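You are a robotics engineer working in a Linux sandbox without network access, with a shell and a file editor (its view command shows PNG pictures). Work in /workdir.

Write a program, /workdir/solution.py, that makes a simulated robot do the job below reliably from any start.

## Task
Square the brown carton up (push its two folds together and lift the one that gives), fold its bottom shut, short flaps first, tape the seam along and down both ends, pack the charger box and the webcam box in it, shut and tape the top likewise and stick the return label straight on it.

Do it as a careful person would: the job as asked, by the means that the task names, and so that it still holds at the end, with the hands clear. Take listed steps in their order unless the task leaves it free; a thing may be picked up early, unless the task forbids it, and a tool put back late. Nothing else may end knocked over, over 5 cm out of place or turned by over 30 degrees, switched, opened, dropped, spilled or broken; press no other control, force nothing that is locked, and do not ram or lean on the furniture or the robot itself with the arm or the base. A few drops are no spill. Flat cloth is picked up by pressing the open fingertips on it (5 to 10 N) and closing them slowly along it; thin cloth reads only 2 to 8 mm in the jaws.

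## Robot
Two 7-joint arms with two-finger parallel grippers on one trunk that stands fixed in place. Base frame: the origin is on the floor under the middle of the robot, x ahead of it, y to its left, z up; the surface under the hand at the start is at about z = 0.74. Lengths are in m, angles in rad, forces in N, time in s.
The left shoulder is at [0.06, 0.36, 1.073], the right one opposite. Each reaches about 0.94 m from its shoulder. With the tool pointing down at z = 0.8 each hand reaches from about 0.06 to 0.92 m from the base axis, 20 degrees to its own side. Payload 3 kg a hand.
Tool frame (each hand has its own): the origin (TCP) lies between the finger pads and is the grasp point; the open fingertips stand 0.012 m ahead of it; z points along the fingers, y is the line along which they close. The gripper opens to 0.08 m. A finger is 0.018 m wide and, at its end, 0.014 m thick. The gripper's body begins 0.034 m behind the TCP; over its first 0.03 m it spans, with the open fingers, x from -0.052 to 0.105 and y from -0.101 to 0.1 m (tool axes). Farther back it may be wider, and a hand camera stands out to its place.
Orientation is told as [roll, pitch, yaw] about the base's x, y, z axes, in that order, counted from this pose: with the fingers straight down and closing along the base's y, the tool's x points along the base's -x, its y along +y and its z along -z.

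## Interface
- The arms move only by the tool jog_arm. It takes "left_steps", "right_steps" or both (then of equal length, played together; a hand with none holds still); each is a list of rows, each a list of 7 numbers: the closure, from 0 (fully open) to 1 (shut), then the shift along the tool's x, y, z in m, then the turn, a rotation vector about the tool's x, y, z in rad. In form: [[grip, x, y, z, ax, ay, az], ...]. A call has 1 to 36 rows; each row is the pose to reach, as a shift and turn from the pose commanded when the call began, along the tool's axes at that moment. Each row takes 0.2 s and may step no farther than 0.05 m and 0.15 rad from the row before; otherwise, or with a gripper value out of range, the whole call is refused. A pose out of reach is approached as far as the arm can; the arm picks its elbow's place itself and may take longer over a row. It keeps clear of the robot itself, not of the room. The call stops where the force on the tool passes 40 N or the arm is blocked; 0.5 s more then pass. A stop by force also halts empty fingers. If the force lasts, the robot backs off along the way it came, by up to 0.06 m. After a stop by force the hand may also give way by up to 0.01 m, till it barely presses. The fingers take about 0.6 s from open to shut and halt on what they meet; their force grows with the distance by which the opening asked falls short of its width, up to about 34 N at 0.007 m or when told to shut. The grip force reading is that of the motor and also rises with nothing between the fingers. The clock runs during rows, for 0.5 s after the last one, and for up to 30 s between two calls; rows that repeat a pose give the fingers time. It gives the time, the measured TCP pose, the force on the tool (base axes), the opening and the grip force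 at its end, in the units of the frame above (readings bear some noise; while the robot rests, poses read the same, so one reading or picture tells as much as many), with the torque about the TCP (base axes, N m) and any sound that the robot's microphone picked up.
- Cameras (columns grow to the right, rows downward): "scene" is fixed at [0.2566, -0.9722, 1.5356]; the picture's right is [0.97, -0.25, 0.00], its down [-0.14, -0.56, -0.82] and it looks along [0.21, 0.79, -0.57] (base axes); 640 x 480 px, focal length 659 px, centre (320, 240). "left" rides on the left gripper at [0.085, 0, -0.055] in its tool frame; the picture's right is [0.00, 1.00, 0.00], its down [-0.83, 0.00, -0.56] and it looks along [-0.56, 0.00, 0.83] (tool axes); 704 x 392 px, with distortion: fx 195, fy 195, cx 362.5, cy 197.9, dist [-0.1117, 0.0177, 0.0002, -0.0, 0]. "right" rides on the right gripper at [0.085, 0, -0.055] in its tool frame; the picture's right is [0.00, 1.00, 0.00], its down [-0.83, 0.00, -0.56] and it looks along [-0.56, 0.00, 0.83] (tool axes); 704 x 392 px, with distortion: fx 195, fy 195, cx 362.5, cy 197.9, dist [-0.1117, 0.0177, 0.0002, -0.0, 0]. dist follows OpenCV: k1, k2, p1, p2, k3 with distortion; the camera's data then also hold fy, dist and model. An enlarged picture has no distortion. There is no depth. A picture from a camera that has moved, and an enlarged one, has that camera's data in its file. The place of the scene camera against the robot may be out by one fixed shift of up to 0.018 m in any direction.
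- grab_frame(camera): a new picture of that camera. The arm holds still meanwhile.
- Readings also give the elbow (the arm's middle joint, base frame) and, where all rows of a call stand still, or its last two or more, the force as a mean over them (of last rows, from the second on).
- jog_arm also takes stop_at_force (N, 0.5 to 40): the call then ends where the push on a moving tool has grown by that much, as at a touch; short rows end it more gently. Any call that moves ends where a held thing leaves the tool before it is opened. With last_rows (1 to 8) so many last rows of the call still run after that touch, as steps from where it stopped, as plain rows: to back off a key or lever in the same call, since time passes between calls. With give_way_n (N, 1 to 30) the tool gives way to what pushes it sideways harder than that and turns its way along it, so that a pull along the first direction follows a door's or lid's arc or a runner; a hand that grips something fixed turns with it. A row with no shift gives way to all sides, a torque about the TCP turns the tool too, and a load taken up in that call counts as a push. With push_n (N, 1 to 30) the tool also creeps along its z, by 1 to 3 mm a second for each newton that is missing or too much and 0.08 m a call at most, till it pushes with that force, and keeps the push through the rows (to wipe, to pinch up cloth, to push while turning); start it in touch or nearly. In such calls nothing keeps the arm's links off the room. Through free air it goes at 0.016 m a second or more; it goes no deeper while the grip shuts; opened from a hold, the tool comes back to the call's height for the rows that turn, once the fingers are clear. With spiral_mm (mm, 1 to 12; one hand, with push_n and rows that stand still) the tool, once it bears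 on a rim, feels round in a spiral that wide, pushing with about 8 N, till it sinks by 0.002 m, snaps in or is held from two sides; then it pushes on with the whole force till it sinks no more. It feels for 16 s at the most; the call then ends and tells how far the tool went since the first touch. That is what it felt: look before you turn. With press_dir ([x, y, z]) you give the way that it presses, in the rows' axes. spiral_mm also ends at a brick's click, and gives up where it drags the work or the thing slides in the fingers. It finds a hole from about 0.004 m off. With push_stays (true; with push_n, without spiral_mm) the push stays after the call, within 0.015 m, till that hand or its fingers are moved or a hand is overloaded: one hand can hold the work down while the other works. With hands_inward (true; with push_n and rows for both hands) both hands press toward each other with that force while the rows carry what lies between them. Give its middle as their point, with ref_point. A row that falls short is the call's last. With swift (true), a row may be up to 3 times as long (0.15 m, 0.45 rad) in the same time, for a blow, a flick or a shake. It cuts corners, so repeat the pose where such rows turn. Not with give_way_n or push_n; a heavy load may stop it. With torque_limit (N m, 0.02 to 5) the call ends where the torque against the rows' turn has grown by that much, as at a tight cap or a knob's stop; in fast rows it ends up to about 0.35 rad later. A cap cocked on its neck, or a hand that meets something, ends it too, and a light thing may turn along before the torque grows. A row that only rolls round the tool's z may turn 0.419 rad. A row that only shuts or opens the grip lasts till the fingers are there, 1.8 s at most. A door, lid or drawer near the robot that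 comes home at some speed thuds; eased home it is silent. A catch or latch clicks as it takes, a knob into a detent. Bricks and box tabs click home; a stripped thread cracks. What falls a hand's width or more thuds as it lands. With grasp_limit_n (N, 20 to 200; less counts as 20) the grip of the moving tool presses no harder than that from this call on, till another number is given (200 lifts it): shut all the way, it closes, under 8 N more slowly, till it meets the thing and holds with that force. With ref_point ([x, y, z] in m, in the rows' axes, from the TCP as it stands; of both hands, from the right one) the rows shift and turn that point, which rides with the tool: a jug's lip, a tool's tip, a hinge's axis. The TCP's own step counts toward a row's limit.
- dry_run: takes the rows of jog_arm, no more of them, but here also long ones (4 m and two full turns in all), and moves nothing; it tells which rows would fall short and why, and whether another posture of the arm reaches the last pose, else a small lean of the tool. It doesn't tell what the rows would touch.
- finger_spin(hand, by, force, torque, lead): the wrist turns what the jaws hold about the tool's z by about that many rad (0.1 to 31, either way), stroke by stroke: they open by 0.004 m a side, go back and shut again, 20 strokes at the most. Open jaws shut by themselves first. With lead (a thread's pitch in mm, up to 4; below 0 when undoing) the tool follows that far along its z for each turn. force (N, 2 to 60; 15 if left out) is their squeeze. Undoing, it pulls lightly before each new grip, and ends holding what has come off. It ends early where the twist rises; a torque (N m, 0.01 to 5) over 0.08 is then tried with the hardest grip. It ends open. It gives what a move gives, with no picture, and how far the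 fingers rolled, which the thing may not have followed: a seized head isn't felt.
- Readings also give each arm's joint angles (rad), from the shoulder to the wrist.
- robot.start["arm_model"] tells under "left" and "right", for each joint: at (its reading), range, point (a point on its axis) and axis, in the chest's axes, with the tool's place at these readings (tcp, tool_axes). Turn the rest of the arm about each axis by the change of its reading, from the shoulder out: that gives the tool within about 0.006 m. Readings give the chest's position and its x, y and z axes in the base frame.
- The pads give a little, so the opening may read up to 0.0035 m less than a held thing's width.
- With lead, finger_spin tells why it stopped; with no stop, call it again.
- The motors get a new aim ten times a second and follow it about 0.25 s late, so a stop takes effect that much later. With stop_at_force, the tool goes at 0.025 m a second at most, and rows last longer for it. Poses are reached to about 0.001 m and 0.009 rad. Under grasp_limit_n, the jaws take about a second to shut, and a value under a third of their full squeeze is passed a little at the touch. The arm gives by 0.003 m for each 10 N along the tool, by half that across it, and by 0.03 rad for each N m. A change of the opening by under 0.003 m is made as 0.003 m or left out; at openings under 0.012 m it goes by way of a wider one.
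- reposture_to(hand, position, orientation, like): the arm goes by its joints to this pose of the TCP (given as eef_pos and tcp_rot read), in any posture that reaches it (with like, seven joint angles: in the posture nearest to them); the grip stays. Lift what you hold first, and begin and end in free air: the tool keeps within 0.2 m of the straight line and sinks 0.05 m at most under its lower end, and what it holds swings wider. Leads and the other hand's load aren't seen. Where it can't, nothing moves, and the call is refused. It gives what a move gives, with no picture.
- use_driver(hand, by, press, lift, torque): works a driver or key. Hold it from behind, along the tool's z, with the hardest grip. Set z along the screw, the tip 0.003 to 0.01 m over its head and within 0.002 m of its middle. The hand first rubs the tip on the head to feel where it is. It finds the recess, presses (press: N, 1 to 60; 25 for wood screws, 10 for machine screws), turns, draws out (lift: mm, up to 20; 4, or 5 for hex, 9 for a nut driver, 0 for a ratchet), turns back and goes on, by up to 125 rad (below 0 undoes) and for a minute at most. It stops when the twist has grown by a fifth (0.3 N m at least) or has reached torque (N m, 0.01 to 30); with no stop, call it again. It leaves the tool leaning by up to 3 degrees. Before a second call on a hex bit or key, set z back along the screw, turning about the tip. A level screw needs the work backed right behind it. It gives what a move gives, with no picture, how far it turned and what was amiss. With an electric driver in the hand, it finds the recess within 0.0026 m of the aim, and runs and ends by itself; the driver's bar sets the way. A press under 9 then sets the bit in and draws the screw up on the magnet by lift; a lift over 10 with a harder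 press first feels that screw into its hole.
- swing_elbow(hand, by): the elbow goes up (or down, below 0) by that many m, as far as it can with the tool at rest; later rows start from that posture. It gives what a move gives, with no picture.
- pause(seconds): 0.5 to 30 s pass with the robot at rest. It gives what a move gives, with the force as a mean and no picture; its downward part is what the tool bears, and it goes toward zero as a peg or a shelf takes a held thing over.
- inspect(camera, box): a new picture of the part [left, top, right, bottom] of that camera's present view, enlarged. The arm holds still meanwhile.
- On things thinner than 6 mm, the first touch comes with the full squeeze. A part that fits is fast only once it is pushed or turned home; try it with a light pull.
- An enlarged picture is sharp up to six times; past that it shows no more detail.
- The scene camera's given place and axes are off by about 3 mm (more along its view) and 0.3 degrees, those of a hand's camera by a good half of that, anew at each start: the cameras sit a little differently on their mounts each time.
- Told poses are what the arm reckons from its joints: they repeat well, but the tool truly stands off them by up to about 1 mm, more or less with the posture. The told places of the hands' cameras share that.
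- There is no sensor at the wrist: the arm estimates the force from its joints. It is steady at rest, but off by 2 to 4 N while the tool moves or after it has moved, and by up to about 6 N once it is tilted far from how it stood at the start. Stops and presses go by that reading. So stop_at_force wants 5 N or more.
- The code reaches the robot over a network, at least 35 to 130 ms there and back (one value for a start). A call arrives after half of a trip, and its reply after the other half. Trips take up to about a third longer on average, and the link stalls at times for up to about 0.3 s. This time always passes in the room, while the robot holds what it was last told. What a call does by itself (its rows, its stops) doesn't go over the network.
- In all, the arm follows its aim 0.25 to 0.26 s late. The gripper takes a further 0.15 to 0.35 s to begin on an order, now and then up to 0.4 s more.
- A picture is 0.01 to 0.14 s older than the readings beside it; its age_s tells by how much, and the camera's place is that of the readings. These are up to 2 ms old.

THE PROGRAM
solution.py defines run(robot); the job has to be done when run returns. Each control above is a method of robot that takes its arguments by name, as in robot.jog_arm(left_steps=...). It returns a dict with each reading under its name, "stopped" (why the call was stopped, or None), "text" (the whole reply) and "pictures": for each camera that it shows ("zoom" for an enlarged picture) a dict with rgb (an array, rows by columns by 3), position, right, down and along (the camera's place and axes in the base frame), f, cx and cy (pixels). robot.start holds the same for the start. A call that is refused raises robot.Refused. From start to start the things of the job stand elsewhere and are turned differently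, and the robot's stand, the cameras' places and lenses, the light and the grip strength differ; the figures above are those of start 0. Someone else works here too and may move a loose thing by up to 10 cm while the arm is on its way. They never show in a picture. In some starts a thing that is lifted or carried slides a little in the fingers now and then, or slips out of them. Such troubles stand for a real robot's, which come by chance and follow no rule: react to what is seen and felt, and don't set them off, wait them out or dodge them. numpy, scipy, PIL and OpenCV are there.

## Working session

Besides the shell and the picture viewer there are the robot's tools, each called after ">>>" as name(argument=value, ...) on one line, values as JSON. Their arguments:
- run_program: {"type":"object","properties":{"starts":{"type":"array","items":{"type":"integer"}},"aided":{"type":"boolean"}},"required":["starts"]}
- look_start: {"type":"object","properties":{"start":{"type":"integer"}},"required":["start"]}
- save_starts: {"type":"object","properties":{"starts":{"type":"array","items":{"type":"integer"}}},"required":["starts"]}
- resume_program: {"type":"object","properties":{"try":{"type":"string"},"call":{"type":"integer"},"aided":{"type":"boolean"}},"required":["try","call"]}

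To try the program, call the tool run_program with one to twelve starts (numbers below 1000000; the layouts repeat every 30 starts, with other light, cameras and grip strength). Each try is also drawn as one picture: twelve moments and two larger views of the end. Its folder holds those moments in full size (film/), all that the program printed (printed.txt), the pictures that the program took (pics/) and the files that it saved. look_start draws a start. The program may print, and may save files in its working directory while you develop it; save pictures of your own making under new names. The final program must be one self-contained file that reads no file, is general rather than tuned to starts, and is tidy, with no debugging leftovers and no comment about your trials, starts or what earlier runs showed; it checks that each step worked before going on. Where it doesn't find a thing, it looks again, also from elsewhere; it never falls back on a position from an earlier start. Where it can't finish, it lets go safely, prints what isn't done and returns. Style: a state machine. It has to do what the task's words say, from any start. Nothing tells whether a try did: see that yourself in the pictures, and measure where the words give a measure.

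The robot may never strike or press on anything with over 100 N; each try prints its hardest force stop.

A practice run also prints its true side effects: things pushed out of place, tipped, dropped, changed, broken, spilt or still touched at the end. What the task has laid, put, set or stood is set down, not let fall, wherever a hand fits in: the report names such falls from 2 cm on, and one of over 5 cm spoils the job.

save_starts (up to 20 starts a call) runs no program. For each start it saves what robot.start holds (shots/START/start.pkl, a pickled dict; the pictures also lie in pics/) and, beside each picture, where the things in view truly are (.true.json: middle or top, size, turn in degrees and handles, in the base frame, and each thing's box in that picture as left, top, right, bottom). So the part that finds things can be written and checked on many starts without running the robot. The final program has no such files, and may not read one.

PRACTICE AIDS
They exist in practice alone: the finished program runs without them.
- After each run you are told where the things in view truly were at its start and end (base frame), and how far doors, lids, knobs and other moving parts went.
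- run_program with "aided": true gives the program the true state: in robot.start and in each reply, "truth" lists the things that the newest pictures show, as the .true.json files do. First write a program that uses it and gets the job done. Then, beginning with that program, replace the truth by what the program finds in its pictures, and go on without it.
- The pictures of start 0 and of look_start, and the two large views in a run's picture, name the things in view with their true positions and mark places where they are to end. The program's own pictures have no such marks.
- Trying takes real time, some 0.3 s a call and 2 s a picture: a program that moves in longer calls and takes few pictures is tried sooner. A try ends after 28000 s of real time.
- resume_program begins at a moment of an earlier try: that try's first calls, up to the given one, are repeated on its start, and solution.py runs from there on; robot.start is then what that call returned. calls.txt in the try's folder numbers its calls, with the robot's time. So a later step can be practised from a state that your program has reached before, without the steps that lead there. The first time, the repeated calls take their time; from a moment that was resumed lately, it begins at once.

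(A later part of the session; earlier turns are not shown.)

>>> run_program(starts=[16], aided=true)

```text
start 16: the program ran to its end; ended at 6 s after 8 calls; force stops 0; side effects: none; picture: runs/039_start16/film.png
truly, at the start (base frame, m): brown carton middle [0.47, -0.055, 0.742], turned -90.0 degrees; charger box middle [0.385, 0.165, 0.758], turned -86.0 degrees; brown carton inside top [0.425, -0.055, 0.818], turned -90.0 degrees; webcam box middle [0.491, 0.202, 0.76], turned 108.0 degrees; return label middle [0.65, 0.185, 0.815], turned -90.0 degrees; carton leaflet middle [0.759, -0.13, 0.882], turned -90.0 degrees; brown carton back top flap middle [0.559, -0.205, 0.751], turned to 0.0 degrees (shut 90.0, open 0.0); brown carton front top flap middle [0.559, -0.055, 0.742], turned to 0.0 degrees (shut 90.0, open 0.0); brown carton back wall middle [0.47, -0.205, 0.751], turned to 178.0 degrees (shut 90.0, open 0.0); brown carton left top flap middle [0.555, -0.02, 0.748], turned to 0.0 degrees (shut 90.0, open 0.0); label feeder middle [0.676, 0.185, 0.777], turned -90.0 degrees; brown carton right top flap middle [0.555, -0.24, 0.744], turned to -0.0 degrees (shut 90.0, open 0.0); brown carton left wall middle [0.47, -0.02, 0.748], turned to 2.0 degrees (shut 90.0, open 0.0); brown carton right wall middle [0.47, -0.24, 0.744], turned to 2.0 degrees (shut 90.0, open 0.0); brown carton back bottom flap middle [0.381, -0.205, 0.751], turned to 0.0 degrees (shut 90.0, open 0.0); brown carton front bottom flap middle [0.381, -0.055, 0.742], turned to 0.0 degrees (shut 90.0, open 0.0)
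truly, at the end (base frame, m): charger box middle [0.385, 0.165, 0.758], turned -86.0 degrees; brown carton inside top [0.425, -0.055, 0.818], turned -90.0 degrees; webcam box middle [0.491, 0.202, 0.76], turned 108.0 degrees; return label middle [0.65, 0.185, 0.815], turned -90.0 degrees; red tape gun middle [0.504, -0.426, 0.769], turned 2.0 degrees
truly, parts that move: brown carton back top flap turns from 90 (shut) to 0 (open) degrees: 0 at the start, 0 to 0 on the way, 0 at the end; brown carton front top flap turns from 90 (shut) to 0 (open) degrees: 0 at the start, 0 to 0 on the way, 0 at the end; brown carton back wall turns from 90 (shut) to 0 (open) degrees: 178 at the start, 178 to 178 on the way, 178 at the end; brown carton left top flap turns from 90 (shut) to 0 (open) degrees: 0 at the start, 0 to 0 on the way, 0 at the end; brown carton right top flap turns from 90 (shut) to 0 (open) degrees: -0 at the start, -0 to -0 on the way, -0 at the end; brown carton left wall turns from 90 (shut) to 0 (open) degrees: 2 at the start, 2 to 2 on the way, 2 at the end; brown carton right wall turns from 90 (shut) to 0 (open) degrees: 2 at the start, 2 to 2 on the way, 2 at the end; brown carton back bottom flap turns from 90 (shut) to 0 (open) degrees: 0 at the start, 0 to 0 on the way, 0 at the end
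8 make_room EXC TypeError('can only concatenate str (not "tuple") to str')
end 8 make_room 7s
```

```bash
cd /workdir; wc -l src/*.py dev/*.py; cat src/a_geo.py src/b_arm.py
```

```text
   125 src/a_geo.py
   116 src/b_arm.py
   111 src/c_plan.py
   207 src/d_moves.py
    88 src/e_rig.py
   269 src/f_see.py
   101 src/g_eyes.py
   404 src/h_job.py
   110 dev/base.py
    41 dev/c1.py
    35 dev/col.py
    11 dev/e1.py
    35 dev/e10.py
    16 dev/e11.py
    18 dev/e12.py
    21 dev/e13.py
    20 dev/e14.py
    28 dev/e2.py
    32 dev/e3.py
    18 dev/e3b.py
     6 dev/e4.py
     6 dev/e5.py
    12 dev/e6.py
    17 dev/e7.py
     9 dev/e8.py
    29 dev/e9.py
    50 dev/fl.py
    21 dev/fp.py
   115 dev/hook.py
    21 dev/k1.py
    11 dev/k10.py
    10 dev/k11.py
    20 dev/k2.py
    20 dev/k3.py
    24 dev/k4.py
    11 dev/k5.py
    16 dev/k6.py
    16 dev/k7.py
    17 dev/k8.py
    17 dev/k9.py
   112 dev/kin.py
    20 dev/lay.py
    14 dev/make.py
    15 dev/mont.py
    49 dev/p1.py
    27 dev/p2.py
    16 dev/p3.py
    35 dev/pk.py
    54 dev/s1.py
    25 dev/s2.py
    67 dev/sq.py
    59 dev/sq2.py
    20 dev/tp.py
    24 dev/v1.py
    10 dev/x_survey.py
  2801 total
"""Erect, pack, tape and label a carton with two arms.

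The job is a state machine (class Job). Each state looks at the things it needs, plans postures that
keep the arms clear of the room and of each other, acts, and checks the outcome before it hands on.

Places on the table are frames with x pointing away from the robot, y to the left and z up from the
table top. The carton's length runs along the y of its frame.
"""
import itertools
import math
import re
from collections import namedtuple

import cv2
import numpy as np
from scipy.optimize import minimize
from scipy.spatial.transform import Rotation

X, Y, Z = np.eye(3)
DOWN = np.diag([-1.0, 1.0, -1.0])
HANDS = {'left': 1, 'right': -1}
TABLE_Z = 0.74
FINGERTIP = 0.012

# Carton, between the creases
BOARD = 0.0035
LENGTH, WIDTH, FLAP = 0.22, 0.15, 0.076
LONG_WALL, SHORT_WALL = 0.101, 0.094
END, SIDE = LENGTH / 2 + BOARD, WIDTH / 2 + BOARD


# ---------------------------------------------------------------- geometry

def vec(*values):
    return np.array(values, float)


def unit(v):
    return v / np.linalg.norm(v)


def sind(degrees):
    return math.sin(math.radians(degrees))


def cosd(degrees):
    return math.cos(math.radians(degrees))


def rot(axis, degrees):
    return Rotation.from_rotvec(axis * math.radians(degrees)).as_matrix()


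def axes(z, x):
    """Axes with the given z, and with x as near as can be to the given one."""
    z = unit(z)
    x = unit(x - (x @ z) * z)
    return np.column_stack([x, np.cross(z, x), z])


def wrap(degrees, period=360):
    return (degrees + period / 2) % period - period / 2


class Pose(namedtuple('Pose', 'p R')):
    def __matmul__(self, other):
        if isinstance(other, Pose):
            return Pose(self.p + self.R @ other.p, self.R @ other.R)
        return other @ self.R.T + self.p

    def inverse(self):
        return Pose(-self.p @ self.R, self.R.T)

    def shifted(self, by):
        return Pose(self.p + by, self.R)

    def gap_to(self, other):
        """Distance and angle (rad) to another pose."""
        return np.linalg.norm(other.p - self.p), Rotation.from_matrix(self.R.T @ other.R).magnitude()

    def toward(self, other, share):
        turn = Rotation.from_matrix(self.R.T @ other.R).as_rotvec()
        return Pose(self.p + share * (other.p - self.p), self.R @ Rotation.from_rotvec(share * turn).as_matrix())

    @property
    def yaw(self):
        return math.degrees(math.atan2(self.R[1, 0], self.R[0, 0]))


def spot(x, y, yaw):
    """A place on the table."""
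    return Pose(vec(x, y, TABLE_Z), rot(Z, yaw))


def with_tips_at(point, R):
    return Pose(point - FINGERTIP * R[:, 2], R)


def placed(frame, step):
    """A step ({hand: pose}) told in a frame, as one in the base frame."""
    return {hand: frame @ pose for hand, pose in step.items()}


def subdivide(steps, stride, turn):
    """The steps after the first, with more put between so that none is longer than stride or turn."""
    fine = []
    for old, new in zip(steps, steps[1:]):
        gaps = [old[hand].gap_to(new[hand]) for hand in new]
        count = max(1, *(math.ceil(max(far / stride, angle / turn) - 1e-6) for far, angle in gaps))
        fine += [{hand: old[hand].toward(new[hand], k / count) for hand in new} for k in range(1, count + 1)]
    return fine


class Block(namedtuple('Block', 'pose half berth')):
    """A box that the arms keep clear of; berth is the distance that is comfortable for a hand."""

    @classmethod
    def on(cls, place, low, high, berth=0.03):
        low, high = vec(*low), vec(*high)
        return cls(Pose(place @ ((low + high) / 2), place.R), (high - low) / 2, berth)

    def clearance(self, centres, radii):
        out = np.abs((centres - self.pose.p) @ self.pose.R) - self.half
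        return (np.linalg.norm(np.maximum(out, 0), axis=-1) + np.minimum(out.max(-1), 0) - radii).min(-1)


# ---------------------------------------------------------------- arms

# Balls (x, y, z, radius) that cover the hand and the last links, in the tool frame
HAND_BALLS = np.array(
    [(0, y, z, 0.03) for y in (-0.075, -0.038, 0, 0.038, 0.075) for z in (-0.064, -0.082)]
    + [(-0.036, 0, -0.07, 0.02), (-0.055, 0, -0.125, 0.028), (0.085, 0, -0.055, 0.022), (0.05, 0, -0.085, 0.014),
       (0, -0.075, -0.128, 0.03)]
    + [(0, 0, z, 0.05) for z in (-0.13, -0.17, -0.21)] + [(0, 0, -0.26, 0.058)])
UPPER_ARM, LINKS, WRIST_ON, HAND = slice(0, 6), slice(7, 16), slice(13, None), slice(16, None)


def hand_balls(width):
    fingers = [(0, side * (width / 2 + out), z, radius) for side in (-1, 1)
               for out, z, radius in ((0.006, 0.002, 0.0105), (0.012, -0.013, 0.012), (0.02, -0.028, 0.014))]
    return np.vstack([HAND_BALLS, fingers])


class Arm:
    """Kinematics of one arm. Joint angles come in arrays of any number of postures."""

    def __init__(self, hand, start):
        model, chest = start['arm_model'][hand], vec(*start['chest position'])
        left, _, right = np.linalg.svd(np.transpose(model['tool_axes']))
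        self.hand = hand
        self.at = vec(*model['at'])
        self.low, self.high = np.transpose(model['range'])
        self.points = chest + model['point']
        self.axes = np.array([unit(vec(*axis)) for axis in model['axis']])
        self.tool = Pose(chest + model['tcp'], left @ right)
        self.skew = np.array([np.cross(axis, -np.eye(3)) for axis in self.axes])
        self.plate_side = -HANDS[hand] * np.sign(self.axes[5] @ Y)

    def forward(self, q):
        """Tool position and axes, and a point and the axis of each joint."""
        shape = q.shape[:-1]
        R, shift = np.broadcast_to(np.eye(3), shape + (3, 3)), np.zeros(shape + (3,))
        points, directions = np.empty(shape + (7, 3)), np.empty(shape + (7, 3))
        for i, skew in enumerate(self.skew):
            points[..., i, :], directions[..., i, :] = R @ self.points[i] + shift, R @ self.axes[i]
            angle = (q[..., i] - self.at[i])[..., None, None]
            R = R @ (np.eye(3) + np.sin(angle) * skew + (1 - np.cos(angle)) * (skew @ skew))
            shift = points[..., i, :] - R @ self.points[i]
        return R @ self.tool.p + shift, R @ self.tool.R, points, directions

    def pose(self, q):
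        return Pose(*self.forward(q)[:2])

    def solve(self, q, pose, rounds):
        """Moves postures to a pose by the least joint motion, as the arm itself does. Also gives what is left."""
        for _ in range(rounds):
            p, R, points, directions = self.forward(q)
            turn = pose.R @ R.swapaxes(1, 2)
            turn = np.stack([turn[:, i, j] - turn[:, j, i] for i, j in ((2, 1), (0, 2), (1, 0))], 1) / 2
            error = np.hstack([pose.p - p, 0.3 * turn])
            jacobian = np.concatenate([np.cross(directions, p[:, None] - points), 0.3 * directions], 2)
            weights = np.linalg.solve(jacobian.swapaxes(1, 2) @ jacobian + 1e-5 * np.eye(6), error[..., None])
            change = (jacobian @ weights)[..., 0]
            change /= np.maximum(1, np.abs(change).max(1, keepdims=True) / 0.5)
            q = np.clip(q + change, self.low, self.high)
        return q, np.linalg.norm(error, axis=1) + np.linalg.norm(R - pose.R, axis=(1, 2)) / 50

    def postures(self, pose, count=80):
        """A spread of postures that reach a pose, the elbow above the table and on the arm's own side."""
        seeds = np.random.default_rng(0).uniform([-1.5, -1, -1.3, 1, -2, 0.3, self.low[6]],
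                                                 [1.5, 1, 1.3, 2.7, 2, 2.5, self.high[6]], (count, 7))
        q, miss = self.solve(seeds, pose, 25)
        elbow = self.forward(q)[2][:, 3]
        q = q[(miss < 1e-3) & (self.slack(q) > 0.03) & (elbow[:, 2] > 0.95) & (elbow[:, 1] * HANDS[self.hand] > 0)]
        distinct = []
        for posture in q:
            if all(np.abs(posture - other).max() > 0.15 for other in distinct):
                distinct.append(posture)
        return np.array(distinct).reshape(-1, 7)

    def follow(self, q, poses):
        """Joint paths (posture, pose, joint) through the poses, for those of the postures that get through."""
        paths = q[:, None][:, :0]
        for pose in poses:
            if len(q):
                new, miss = self.solve(q, pose, 3)
                through = (miss < 2e-3) & (np.abs(new - q).max(1) < 0.6)
                q = new[through]
                paths = np.concatenate([paths[through], q[:, None]], 1)
        return paths

    def slack(self, q):
        """Distance (rad) from the nearest joint limit."""
        return np.minimum(q - self.low, self.high - q).min(-1)

    def balls(self, q, tool_balls):
        """Centres and radii of balls that cover the arm; those of the hand come last."""
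        p, R, points, directions = self.forward(q)
        shoulder, elbow, wrist = (points[..., i, :] for i in (0, 3, 4))
        upper, hinge, fore, plate = (directions[..., i, :] for i in (2, 3, 4, 5))
        upper = upper * np.sign((upper * (elbow - shoulder)).sum(-1, keepdims=True))
        fore = fore * np.sign((fore * (wrist - elbow)).sum(-1, keepdims=True))
        plate = plate * self.plate_side
        links = ([(shoulder - d * Z, 0.075) for d in (0.1, 0.2)]
                 + [(shoulder + d * directions[..., 1, :], 0.068) for d in (-0.06, 0.06)]
                 + [(shoulder + d * upper, 0.063) for d in (0.1, 0.17, 0.25)]
                 + [(elbow + d * hinge, 0.064) for d in (-0.055, 0.055)]
                 + [(wrist - d * fore, 0.06) for d in (0.36, 0.29, 0.22)]
                 + [(wrist - 0.15 * fore + 0.04 * plate, 0.05), (wrist - 0.08 * fore + 0.075 * plate, 0.045),
                    (wrist + 0.075 * plate, 0.058), (wrist - 0.005 * plate, 0.06)])
        hand = p[..., None, :] + tool_balls[:, :3] @ R.swapaxes(-1, -2)
        centres = np.concatenate([np.stack([centre for centre, _ in links], -2), hand], -2)
        return centres, np.concatenate([[radius for _, radius in links], tool_balls[:, 3]])


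def ball_gap(one, other):
    """Least distance between two sets of balls, for each moment."""
    (a, radii_a), (b, radii_b) = one, other
    squares = (a * a).sum(-1)[..., :, None] + (b * b).sum(-1)[..., None, :] - 2 * a @ b.swapaxes(-1, -2)
    return (np.sqrt(np.maximum(squares, 0)) - radii_a[:, None] - radii_b).min((-1, -2))
```

```bash
cd /workdir; cat src/c_plan.py src/d_moves.py
```

```text
# ---------------------------------------------------------------- planning

Plan = namedtuple('Plan', 'merit postures why')
Scene = namedtuple('Scene', 'avoided touched')


class Planner:
    """Rates paths by how far they keep the arms from joint limits, obstacles and each other.

    A merit of 0 means touching; it nears 1 as all margins grow. A scene names the blocks that are avoided
    altogether, and those that the hands may touch and only the links have to stay clear of.
    """

    def __init__(self, start):
        self.arms = {hand: Arm(hand, start) for hand in HANDS}
        self.tool_balls = dict.fromkeys(HANDS, hand_balls(0.08))
        self.random = np.random.default_rng(0)
        self.parked = {hand: arm.solve(vec(0, -0.6, 0, 2.4, 0, 1.2, 0)[None],
                                       Pose(vec(0.4, 0.47 * HANDS[hand], 1.17), DOWN), 20)[0][0]
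                       for hand, arm in self.arms.items()}

    def balls(self, hand, q):
        return self.arms[hand].balls(q, self.tool_balls[hand])

    @staticmethod
    def margins(balls, scene):
        """Clearances by name, in units of what counts as comfortable."""
        def part(which):
            return balls[0][..., which, :], balls[1][which]
        margins = {'own arm': ball_gap(part(UPPER_ARM), part(WRIST_ON)) / 0.04}
        for name, block in scene.avoided.items():
            margins[name] = np.minimum(block.clearance(*part(LINKS)) / 0.04, block.clearance(*part(HAND)) / block.berth)
        for name, block in scene.touched.items():
            margins[name] = block.clearance(*part(LINKS)) / 0.04
        return margins

    def choices(self, hand, poses, scene, posture):
        """The better ways for one arm to follow the poses, as (merit, cost, start posture, balls, tightest margin)."""
        arm = self.arms[hand]
        paths = arm.follow(arm.postures(poses[0]), poses)
        if not len(paths):
            return []
        centres, radii = self.balls(hand, paths)
        margins = {**self.margins((centres, radii), scene), 'joint limit': arm.slack(paths) / 0.25}
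        margins = {name: margin.min(1) for name, margin in margins.items()}
        merits = np.tanh(np.min(list(margins.values()), 0))
        costs = 0.03 * np.abs(paths[..., [2, 4]]).mean((1, 2)) + 0.01 * np.abs(paths[:, 0] - posture).max(1)
        return [(merits[i], costs[i], paths[i, 0], (centres[i], radii),
                 hand + ' ' + min(margins, key=lambda name: margins[name][i])) for i in np.argsort(costs - merits)[:10]]

    def rate(self, steps, scene, postures):
        """The best start postures for the steps. An arm that takes no part stays in the given posture."""
        fine = steps[:1] + subdivide(steps, 0.04, 0.17)
        choices = {}
        for hand in HANDS:
            if hand in steps[0]:
                choices[hand] = self.choices(hand, [step[hand] for step in fine], scene, postures[hand])
            else:
                choices[hand] = [(1.0, 0.0, postures[hand], self.balls(hand, postures[hand]), '')]
            if not choices[hand]:
                return Plan(-1.0, None, f'{hand} reach')
        best = Plan(-2.0, None, '')
        for left, right in itertools.product(*choices.values()):
            if min(left[0], right[0]) > best.merit:
                apart = math.tanh(ball_gap(left[3], right[3]).min() / 0.03)
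                merit, why = min((left[0], left[4]), (right[0], right[4]), (apart, 'other arm'))
                merit = min(merit, 0.8 * merit + 0.1 * (left[0] + right[0])) - abs(merit) * (left[1] + right[1])
                best = max(best, Plan(merit, {'left': left[2], 'right': right[2]}, why), key=lambda plan: plan.merit)
        return best

    def leg(self, hand, goal, scene, postures):
        """A way by the joints for one arm: its merit and the postures to pass."""
        arm, start = self.arms[hand], postures[hand]
        other = next(self.balls(name, postures[name]) for name in HANDS if name != hand)
        shares = np.linspace(0, 1, 24)[:, None]
        vias = ((start + goal) / 2)[None]
        for spread in (0.3, 0.6, None):
            paths = np.concatenate([start + (vias[:, None] - start) * shares,
                                    vias[:, None] + (goal - vias[:, None]) * shares], 1)
            balls = self.balls(hand, paths)
            ease = np.tanh(np.min([*self.margins(balls, scene).values(), ball_gap(balls, other) / 0.04], 0))
            lengths = np.linalg.norm(np.diff(paths, axis=1), axis=2).sum(1)
            best = np.argmax(ease.min(1) + 0.3 * ease.mean(1) - 0.03 * lengths)
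            ends = min(ease[best, 0], ease[best, -1], 0.8)
            if spread is None or ease[best].min() > ends - 0.05:
                merit = ease[best].min() if ends < 0 else min(1.0, (ease[best].min() + 0.05) / (ends + 0.05))
                return merit, [vias[best], goal]
            middles = np.repeat([vias[best], (start + goal) / 2, self.parked[hand]], 25, 0)
            drawn = np.clip(middles + self.random.normal(0, spread, middles.shape), arm.low + 0.1, arm.high - 0.1)
            vias = np.vstack([vias[best], drawn])

    def route(self, goals, scene, postures):
        """Legs (hand, postures to pass) that bring both arms to their goals, one arm at a time, and their merit."""
        moving = [(hand, goal) for hand, goal in goals.items() if np.abs(goal - postures[hand]).max() > 0.01]
        orders = [moving, moving[::-1]][:len(moving)]
        orders += [[(hand, self.parked[hand]), *(move for move in moving if move[0] != hand), (hand, goals[hand])]
                   for hand in HANDS]
        orders += [[*self.parked.items(), *goals.items()]]
        best = (-2.0, [])
        for order in orders if moving else [[]]:
            merit, legs, now = 1.0, [], dict(postures)
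            for hand, goal in order:
                if merit > best[0]:
                    ease, passing = self.leg(hand, goal, scene, now)
                    merit, now[hand] = min(merit, ease), goal
                    legs.append((hand, passing))
            best = max(best, (merit, legs), key=lambda way: way[0])
            if best[0] > 0.8:
                break
        return best

# ---------------------------------------------------------------- hand poses and strokes

def both(make):
    """A step for both hands from a function of the side (left 1, right -1)."""
    return {hand: make(side) for hand, side in HANDS.items()}


def raised(step, by):
    return {hand: pose.shifted(by * Z) for hand, pose in step.items()}


def leaning(toward, degrees):
    """Tool axes with the camera on the given side, the fingers pointing down and that far toward it."""
    return axes(sind(degrees) * toward - cosd(degrees) * Z, toward)


def on_flat(height):
    """Fingertips on top of the flat carton."""
    return both(lambda side: with_tips_at(vec(0, side * 0.11, height), leaning(Y, 0)))


def on_folds(angle, tilt=0.0, slide=0.0, gap=0.0):
    """Fingertips on the two folds of the flat carton, as its walls open to an angle.

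    The lower long wall may tilt up, and its crease on the table may slide toward the right hand.
    """
    crease = vec(0, (WIDTH - LENGTH) / 2 - slide, BOARD)
    rise = angle - tilt
    ease = 0.004 * np.clip((angle - 6) / 20, 0, 1) + BOARD * sind(min(angle, 90))
    sink = 0.005 * min(angle / 4, 1) - BOARD * (1 - cosd(rise))
    left, right = rot(X, -max(0, rise - 50)), rot(X, max(0, tilt - 18))
    out, up = 0.009 + gap + ease, 0.014 - BOARD
    return {'left': Pose(crease + LENGTH * vec(0, cosd(tilt), sind(tilt)) + left @ vec(0, out, up), left @ leaning(Y, 0)),
            'right': Pose(crease + WIDTH * vec(0, -cosd(rise), sind(rise)) + right @ vec(0, -out, up) - sink * Z,
                          right @ leaning(Y, 0))}


def opening(angles, gap):
    """Opens the tube past square, so that it springs back to square."""
    return [on_folds(angle, np.interp(angle, (50, 85, 130), (0, 30, 35)), np.interp(angle, (50, 110), (0, 0.085)), gap)
            for angle in angles]


def letting_down(gap):
    return [on_folds(angle, np.interp(angle, (88, 96, 106, 130), (8, 10.5, 14, 35)), 0.085, gap)
            for angle in (126, 122, 118, 114, 110, 106, 101, 96, 92, 88)]


def squaring():
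    return [raised(on_folds(0, gap=0.011), 0.17), on_folds(0, gap=0.005), *opening((25, 50, 70, 85, 110, 130), 0)]


def clamp(height, roll, tilt, gap, forward=0.0):
    """Fingertips against both end walls. Roll turns them about the carton's length, tilt about their own line."""
    def pose(side):
        R = axes(-side * Y, cosd(roll) * Z + sind(roll) * X) @ rot(Y, -tilt)
        return with_tips_at(vec(forward, side * (END + gap + 0.008 * abs(sind(tilt))), height), R)
    return both(pose)


class Turnover(namedtuple('Turnover', 'heights rolls tilts forward tops')):
    """A turn of the carton about its length between the two hands, which lean in from above at both ends of it.

    Heights are those of the fingertips at the start, on the way and at the end, tops those of the carton before and
    after; forward is how far the fingertips end up beyond its middle.
    """

    def taking(self, gap):
        return clamp(self.heights[0], self.rolls[0], self.tilts[0], gap)

    def leaving(self, gap):
        return clamp(self.heights[2], self.rolls[1], self.tilts[1], gap, self.forward)

    def way(self, start, end, gap):
        """From the start place to just over the end place, in the base frame."""
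        lifted = raised(self.taking(gap), self.heights[1] - self.heights[0])
        steps = [placed(start.toward(end, share), lifted) for share in np.linspace(0, 1, 4)]
        for share in np.linspace(0, 1, 13)[1:]:
            tilt = np.interp(share, (0, 1), self.tilts)
            steps.append(placed(end, clamp(self.heights[1], np.interp(share, (0, 1), self.rolls), tilt, gap,
                                           share * self.forward)))
        return steps + [placed(end, raised(self.leaving(gap), 0.012))]

    def outline(self, start, end):
        return [placed(start, raised(self.taking(0.04), self.tops[0] + 0.06 - self.heights[0])),
                placed(start, self.taking(0.02)), *self.way(start, end, 0),
                placed(end, self.leaving(0)), placed(end, self.leaving(0.02)),
                placed(end, raised(self.leaving(0.04), self.tops[1] + 0.04 - self.heights[2]))]


TUBE = LONG_WALL + 2 * FLAP
BOTTOM_UP, UPRIGHT = 0.177, 0.1055
STANDING_UP = [Turnover((0.108, 0.18, TUBE / 2), (roll, roll + 90), tilts, 0.031, (WIDTH + 2 * BOARD, TUBE))
               for roll, tilts in ((-20, (45, 20)), (-45, (40, 28)), (-70, (20, 26)), (-120, (-20, 26)))]
TURNING_OVER = [Turnover((0.105, 0.16, 0.0755), (roll, roll + turn), (tilt, -45), 0.0, (0.18, 0.18))
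                for roll, turn, tilt in ((15, -180, 40), (30, -180, 45), (-15, 180, 40), (0, -180, 50))]


def on_short_flaps(height):
    """Jaws round the two upright short flaps."""
    return both(lambda side: Pose(vec(-0.04 * side, side * (END - BOARD / 2), height), DOWN))


def carrying(crease, start, end):
    """Takes the carton by its short flaps from one place to another, in the base frame."""
    grip = on_short_flaps(crease - BOARD + FLAP - 0.014)
    return [placed(start, raised(grip, 0.12)), placed(start, grip),
            *(placed(start.toward(end, share), raised(grip, 0.008)) for share in np.linspace(0, 1, 5)),
            placed(end, grip), placed(end, raised(grip, 0.07))]


def astride_ends(inside, height, lean):
    """Open hands astride the end walls, the inner fingertip that far inside; the right one may lean away."""
    def pose(side):
        R = rot(X, -5 * side) @ rot(Y, lean * (side < 0)) @ rot(Z, -15 * side) @ DOWN
        tip = vec(-0.0005 * lean * (side < 0), side * (LENGTH / 2 - inside), height)
        return with_tips_at(tip + 0.047 * side * R[:, 1], R)
    return both(pose)


def short_fold(crease, lean):
    """Folds the short flaps well past level, so that they spring back to level."""
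    way = ((-0.035, 0.17), (-0.035, 0.055), (0.01, 0.055), (0.03, 0.045), (0.033, 0.02), (0.033, 0), (0.03, -0.015),
           (0.028, -0.028), (0.03, 0.01), (0.03, 0.06), (-0.03, 0.14))
    return [astride_ends(inside, crease - BOARD + up, lean) for inside, up in way]


def beside_sides(out, height, lean, near, face):
    """Shut hands leaning in over the long sides, hand `near` nearer the robot.

    The point (out, height) is the fingertips' inner edge for face 1, their outer edge for face -1.
    """
    def pose(side):
        way = X * (-1 if side == HANDS[near] else 1)
        R = leaning(way, -lean)
        return with_tips_at(out * way + height * Z + 0.008 * face * R[:, 0], R)
    return both(pose)


def long_fold(crease, spread, near):
    """Folds the long flaps down level, from upright or from spread out."""
    way = [(0.15, 0.16), (0.15, 0.04), (0.13, 0.04), (0.11, 0.048)] if spread else [(0.11, 0.17), (0.11, 0.06)]
    for angle in (-15, 0, 10, 20, 30, 45, 60, 75, 90):
        reach = np.interp(angle, (0, 90), (0.058, 0.04))
        way.append((WIDTH / 2 - reach * sind(angle) + BOARD * cosd(angle), reach * cosd(angle) + BOARD * sind(angle)))
    return [beside_sides(out, crease + up, 30, near, 1) for out, up in way + [(0.05, 0.03), (0.08, 0.09), (0.1, 0.14)]]


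def spreading(near):
    """Bends the long flaps outward, out of the way of the hand that packs."""
    arc = [(0.072 + 0.06 * sind(angle), 0.062 * cosd(angle)) for angle in (0, 10, 20, 30, 45, 60, 75, 90, 60, 30)]
    return [beside_sides(out, UPRIGHT + up, 22, near, -1) for out, up in [(0.062, 0.17), (0.062, 0.062), *arc, (0.1, 0.13)]]


def on_seam(along, height, lean):
    """Fingertips astride the seam."""
    return with_tips_at(vec(0, along, height), leaning(-Y, lean))


# The tape gun's frame: origin under the middle of the handle, x toward the nose, z up as it lies on its side
ROLLER, ROLL = vec(0.233, -0.034, 0.029), vec(0.13, 0.024)
GUN_GRIP = Pose(vec(0.04, 0, ROLLER[2]), leaning(-X, -15))
GUN_BALLS = np.array([(*GUN_GRIP.inverse() @ vec(x, y, ROLLER[2]), radius) for x, y, radius in (
    (-0.05, 0, 0.018), (0.21, -0.025, 0.03), *((*ROLL + 0.028 * vec(cosd(t), sind(t)), 0.032) for t in range(0, 360, 60)))])


def rolling(along, height, lean):
    """The hand that holds the gun, its roller on the seam's plane and its handle leaning the way it goes (-y)."""
    R = axes(X, sind(lean) * Y - cosd(lean) * Z)
    return Pose(vec(0, along, height) - R @ ROLLER, R) @ GUN_GRIP


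def holding(top):
    """Where the left hand holds the flaps while the tape is started, where it waits, and where it holds at the end."""
    return on_seam(-0.005, top, -10), on_seam(0.03, top + 0.06, 0).shifted(-0.19 * X), on_seam(0.075, top, 10)


def taping(top):
    """The outline of the stroke with the gun."""
    first, aside, last = holding(top)
    way = ((0.16, 0.12, -5, aside), (0.16, 0.12, -5, first.shifted(0.07 * Z)), (0.14, -0.04, -10, first),
           (0.12, -0.04, -10, first), (0.12, 0.01, -10, first), (0.085, 0.01, -10, first), (0.085, 0.01, -10, aside),
           (0, 0.01, 10, aside), (-0.09, 0.008, 40, aside), (-0.09, 0.008, 40, last), (-0.116, 0.006, 50, last),
           (-0.116, -0.04, 50, last), (-0.116, -0.04, 40, last), (-0.16, -0.04, 40, last), (-0.2, 0.1, 30, last))
    return [{'left': left, 'right': rolling(along, top + up, lean)} for along, up, lean, left in way]


def taking_gun():
    return [{'right': pose} for pose in (GUN_GRIP.shifted(0.2 * Z), GUN_GRIP.shifted(0.05 * Z), GUN_GRIP)]


class Parcel(namedtuple('Parcel', 'kind size leans offset rest')):
    """A box to pack: its colour and size, how the hand leans as it takes and leaves it, how far off its middle it is
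    taken, and how high the TCP is once the box rests in the carton."""

    def packing(self, place, turn, carton, facing):
        """From over the box to its place in the carton, in the base frame."""
        toward = rot(Z, turn) @ X
        take = place @ Pose(-self.offset * toward + (self.size[2] - 0.002) * Z, leaning(toward, self.leans[0]))
        leave = carton @ Pose(vec(-0.011 * facing, 0, self.rest), leaning(facing * X, self.leans[1]))
        over = [Pose(vec(*pose.p[:2], TABLE_Z + 0.26), pose.R) for pose in (take, leave)]
        return [{'left': pose} for pose in (take.shifted(0.17 * Z), take, *over, leave)]


PARCELS = {'charger box': Parcel('white', (0.125, 0.054, 0.036), (27, 10), 0.018, 0.06),
           'webcam box': Parcel('teal', (0.095, 0.05, 0.04), (10, 10), 0.011, 0.079)}
```

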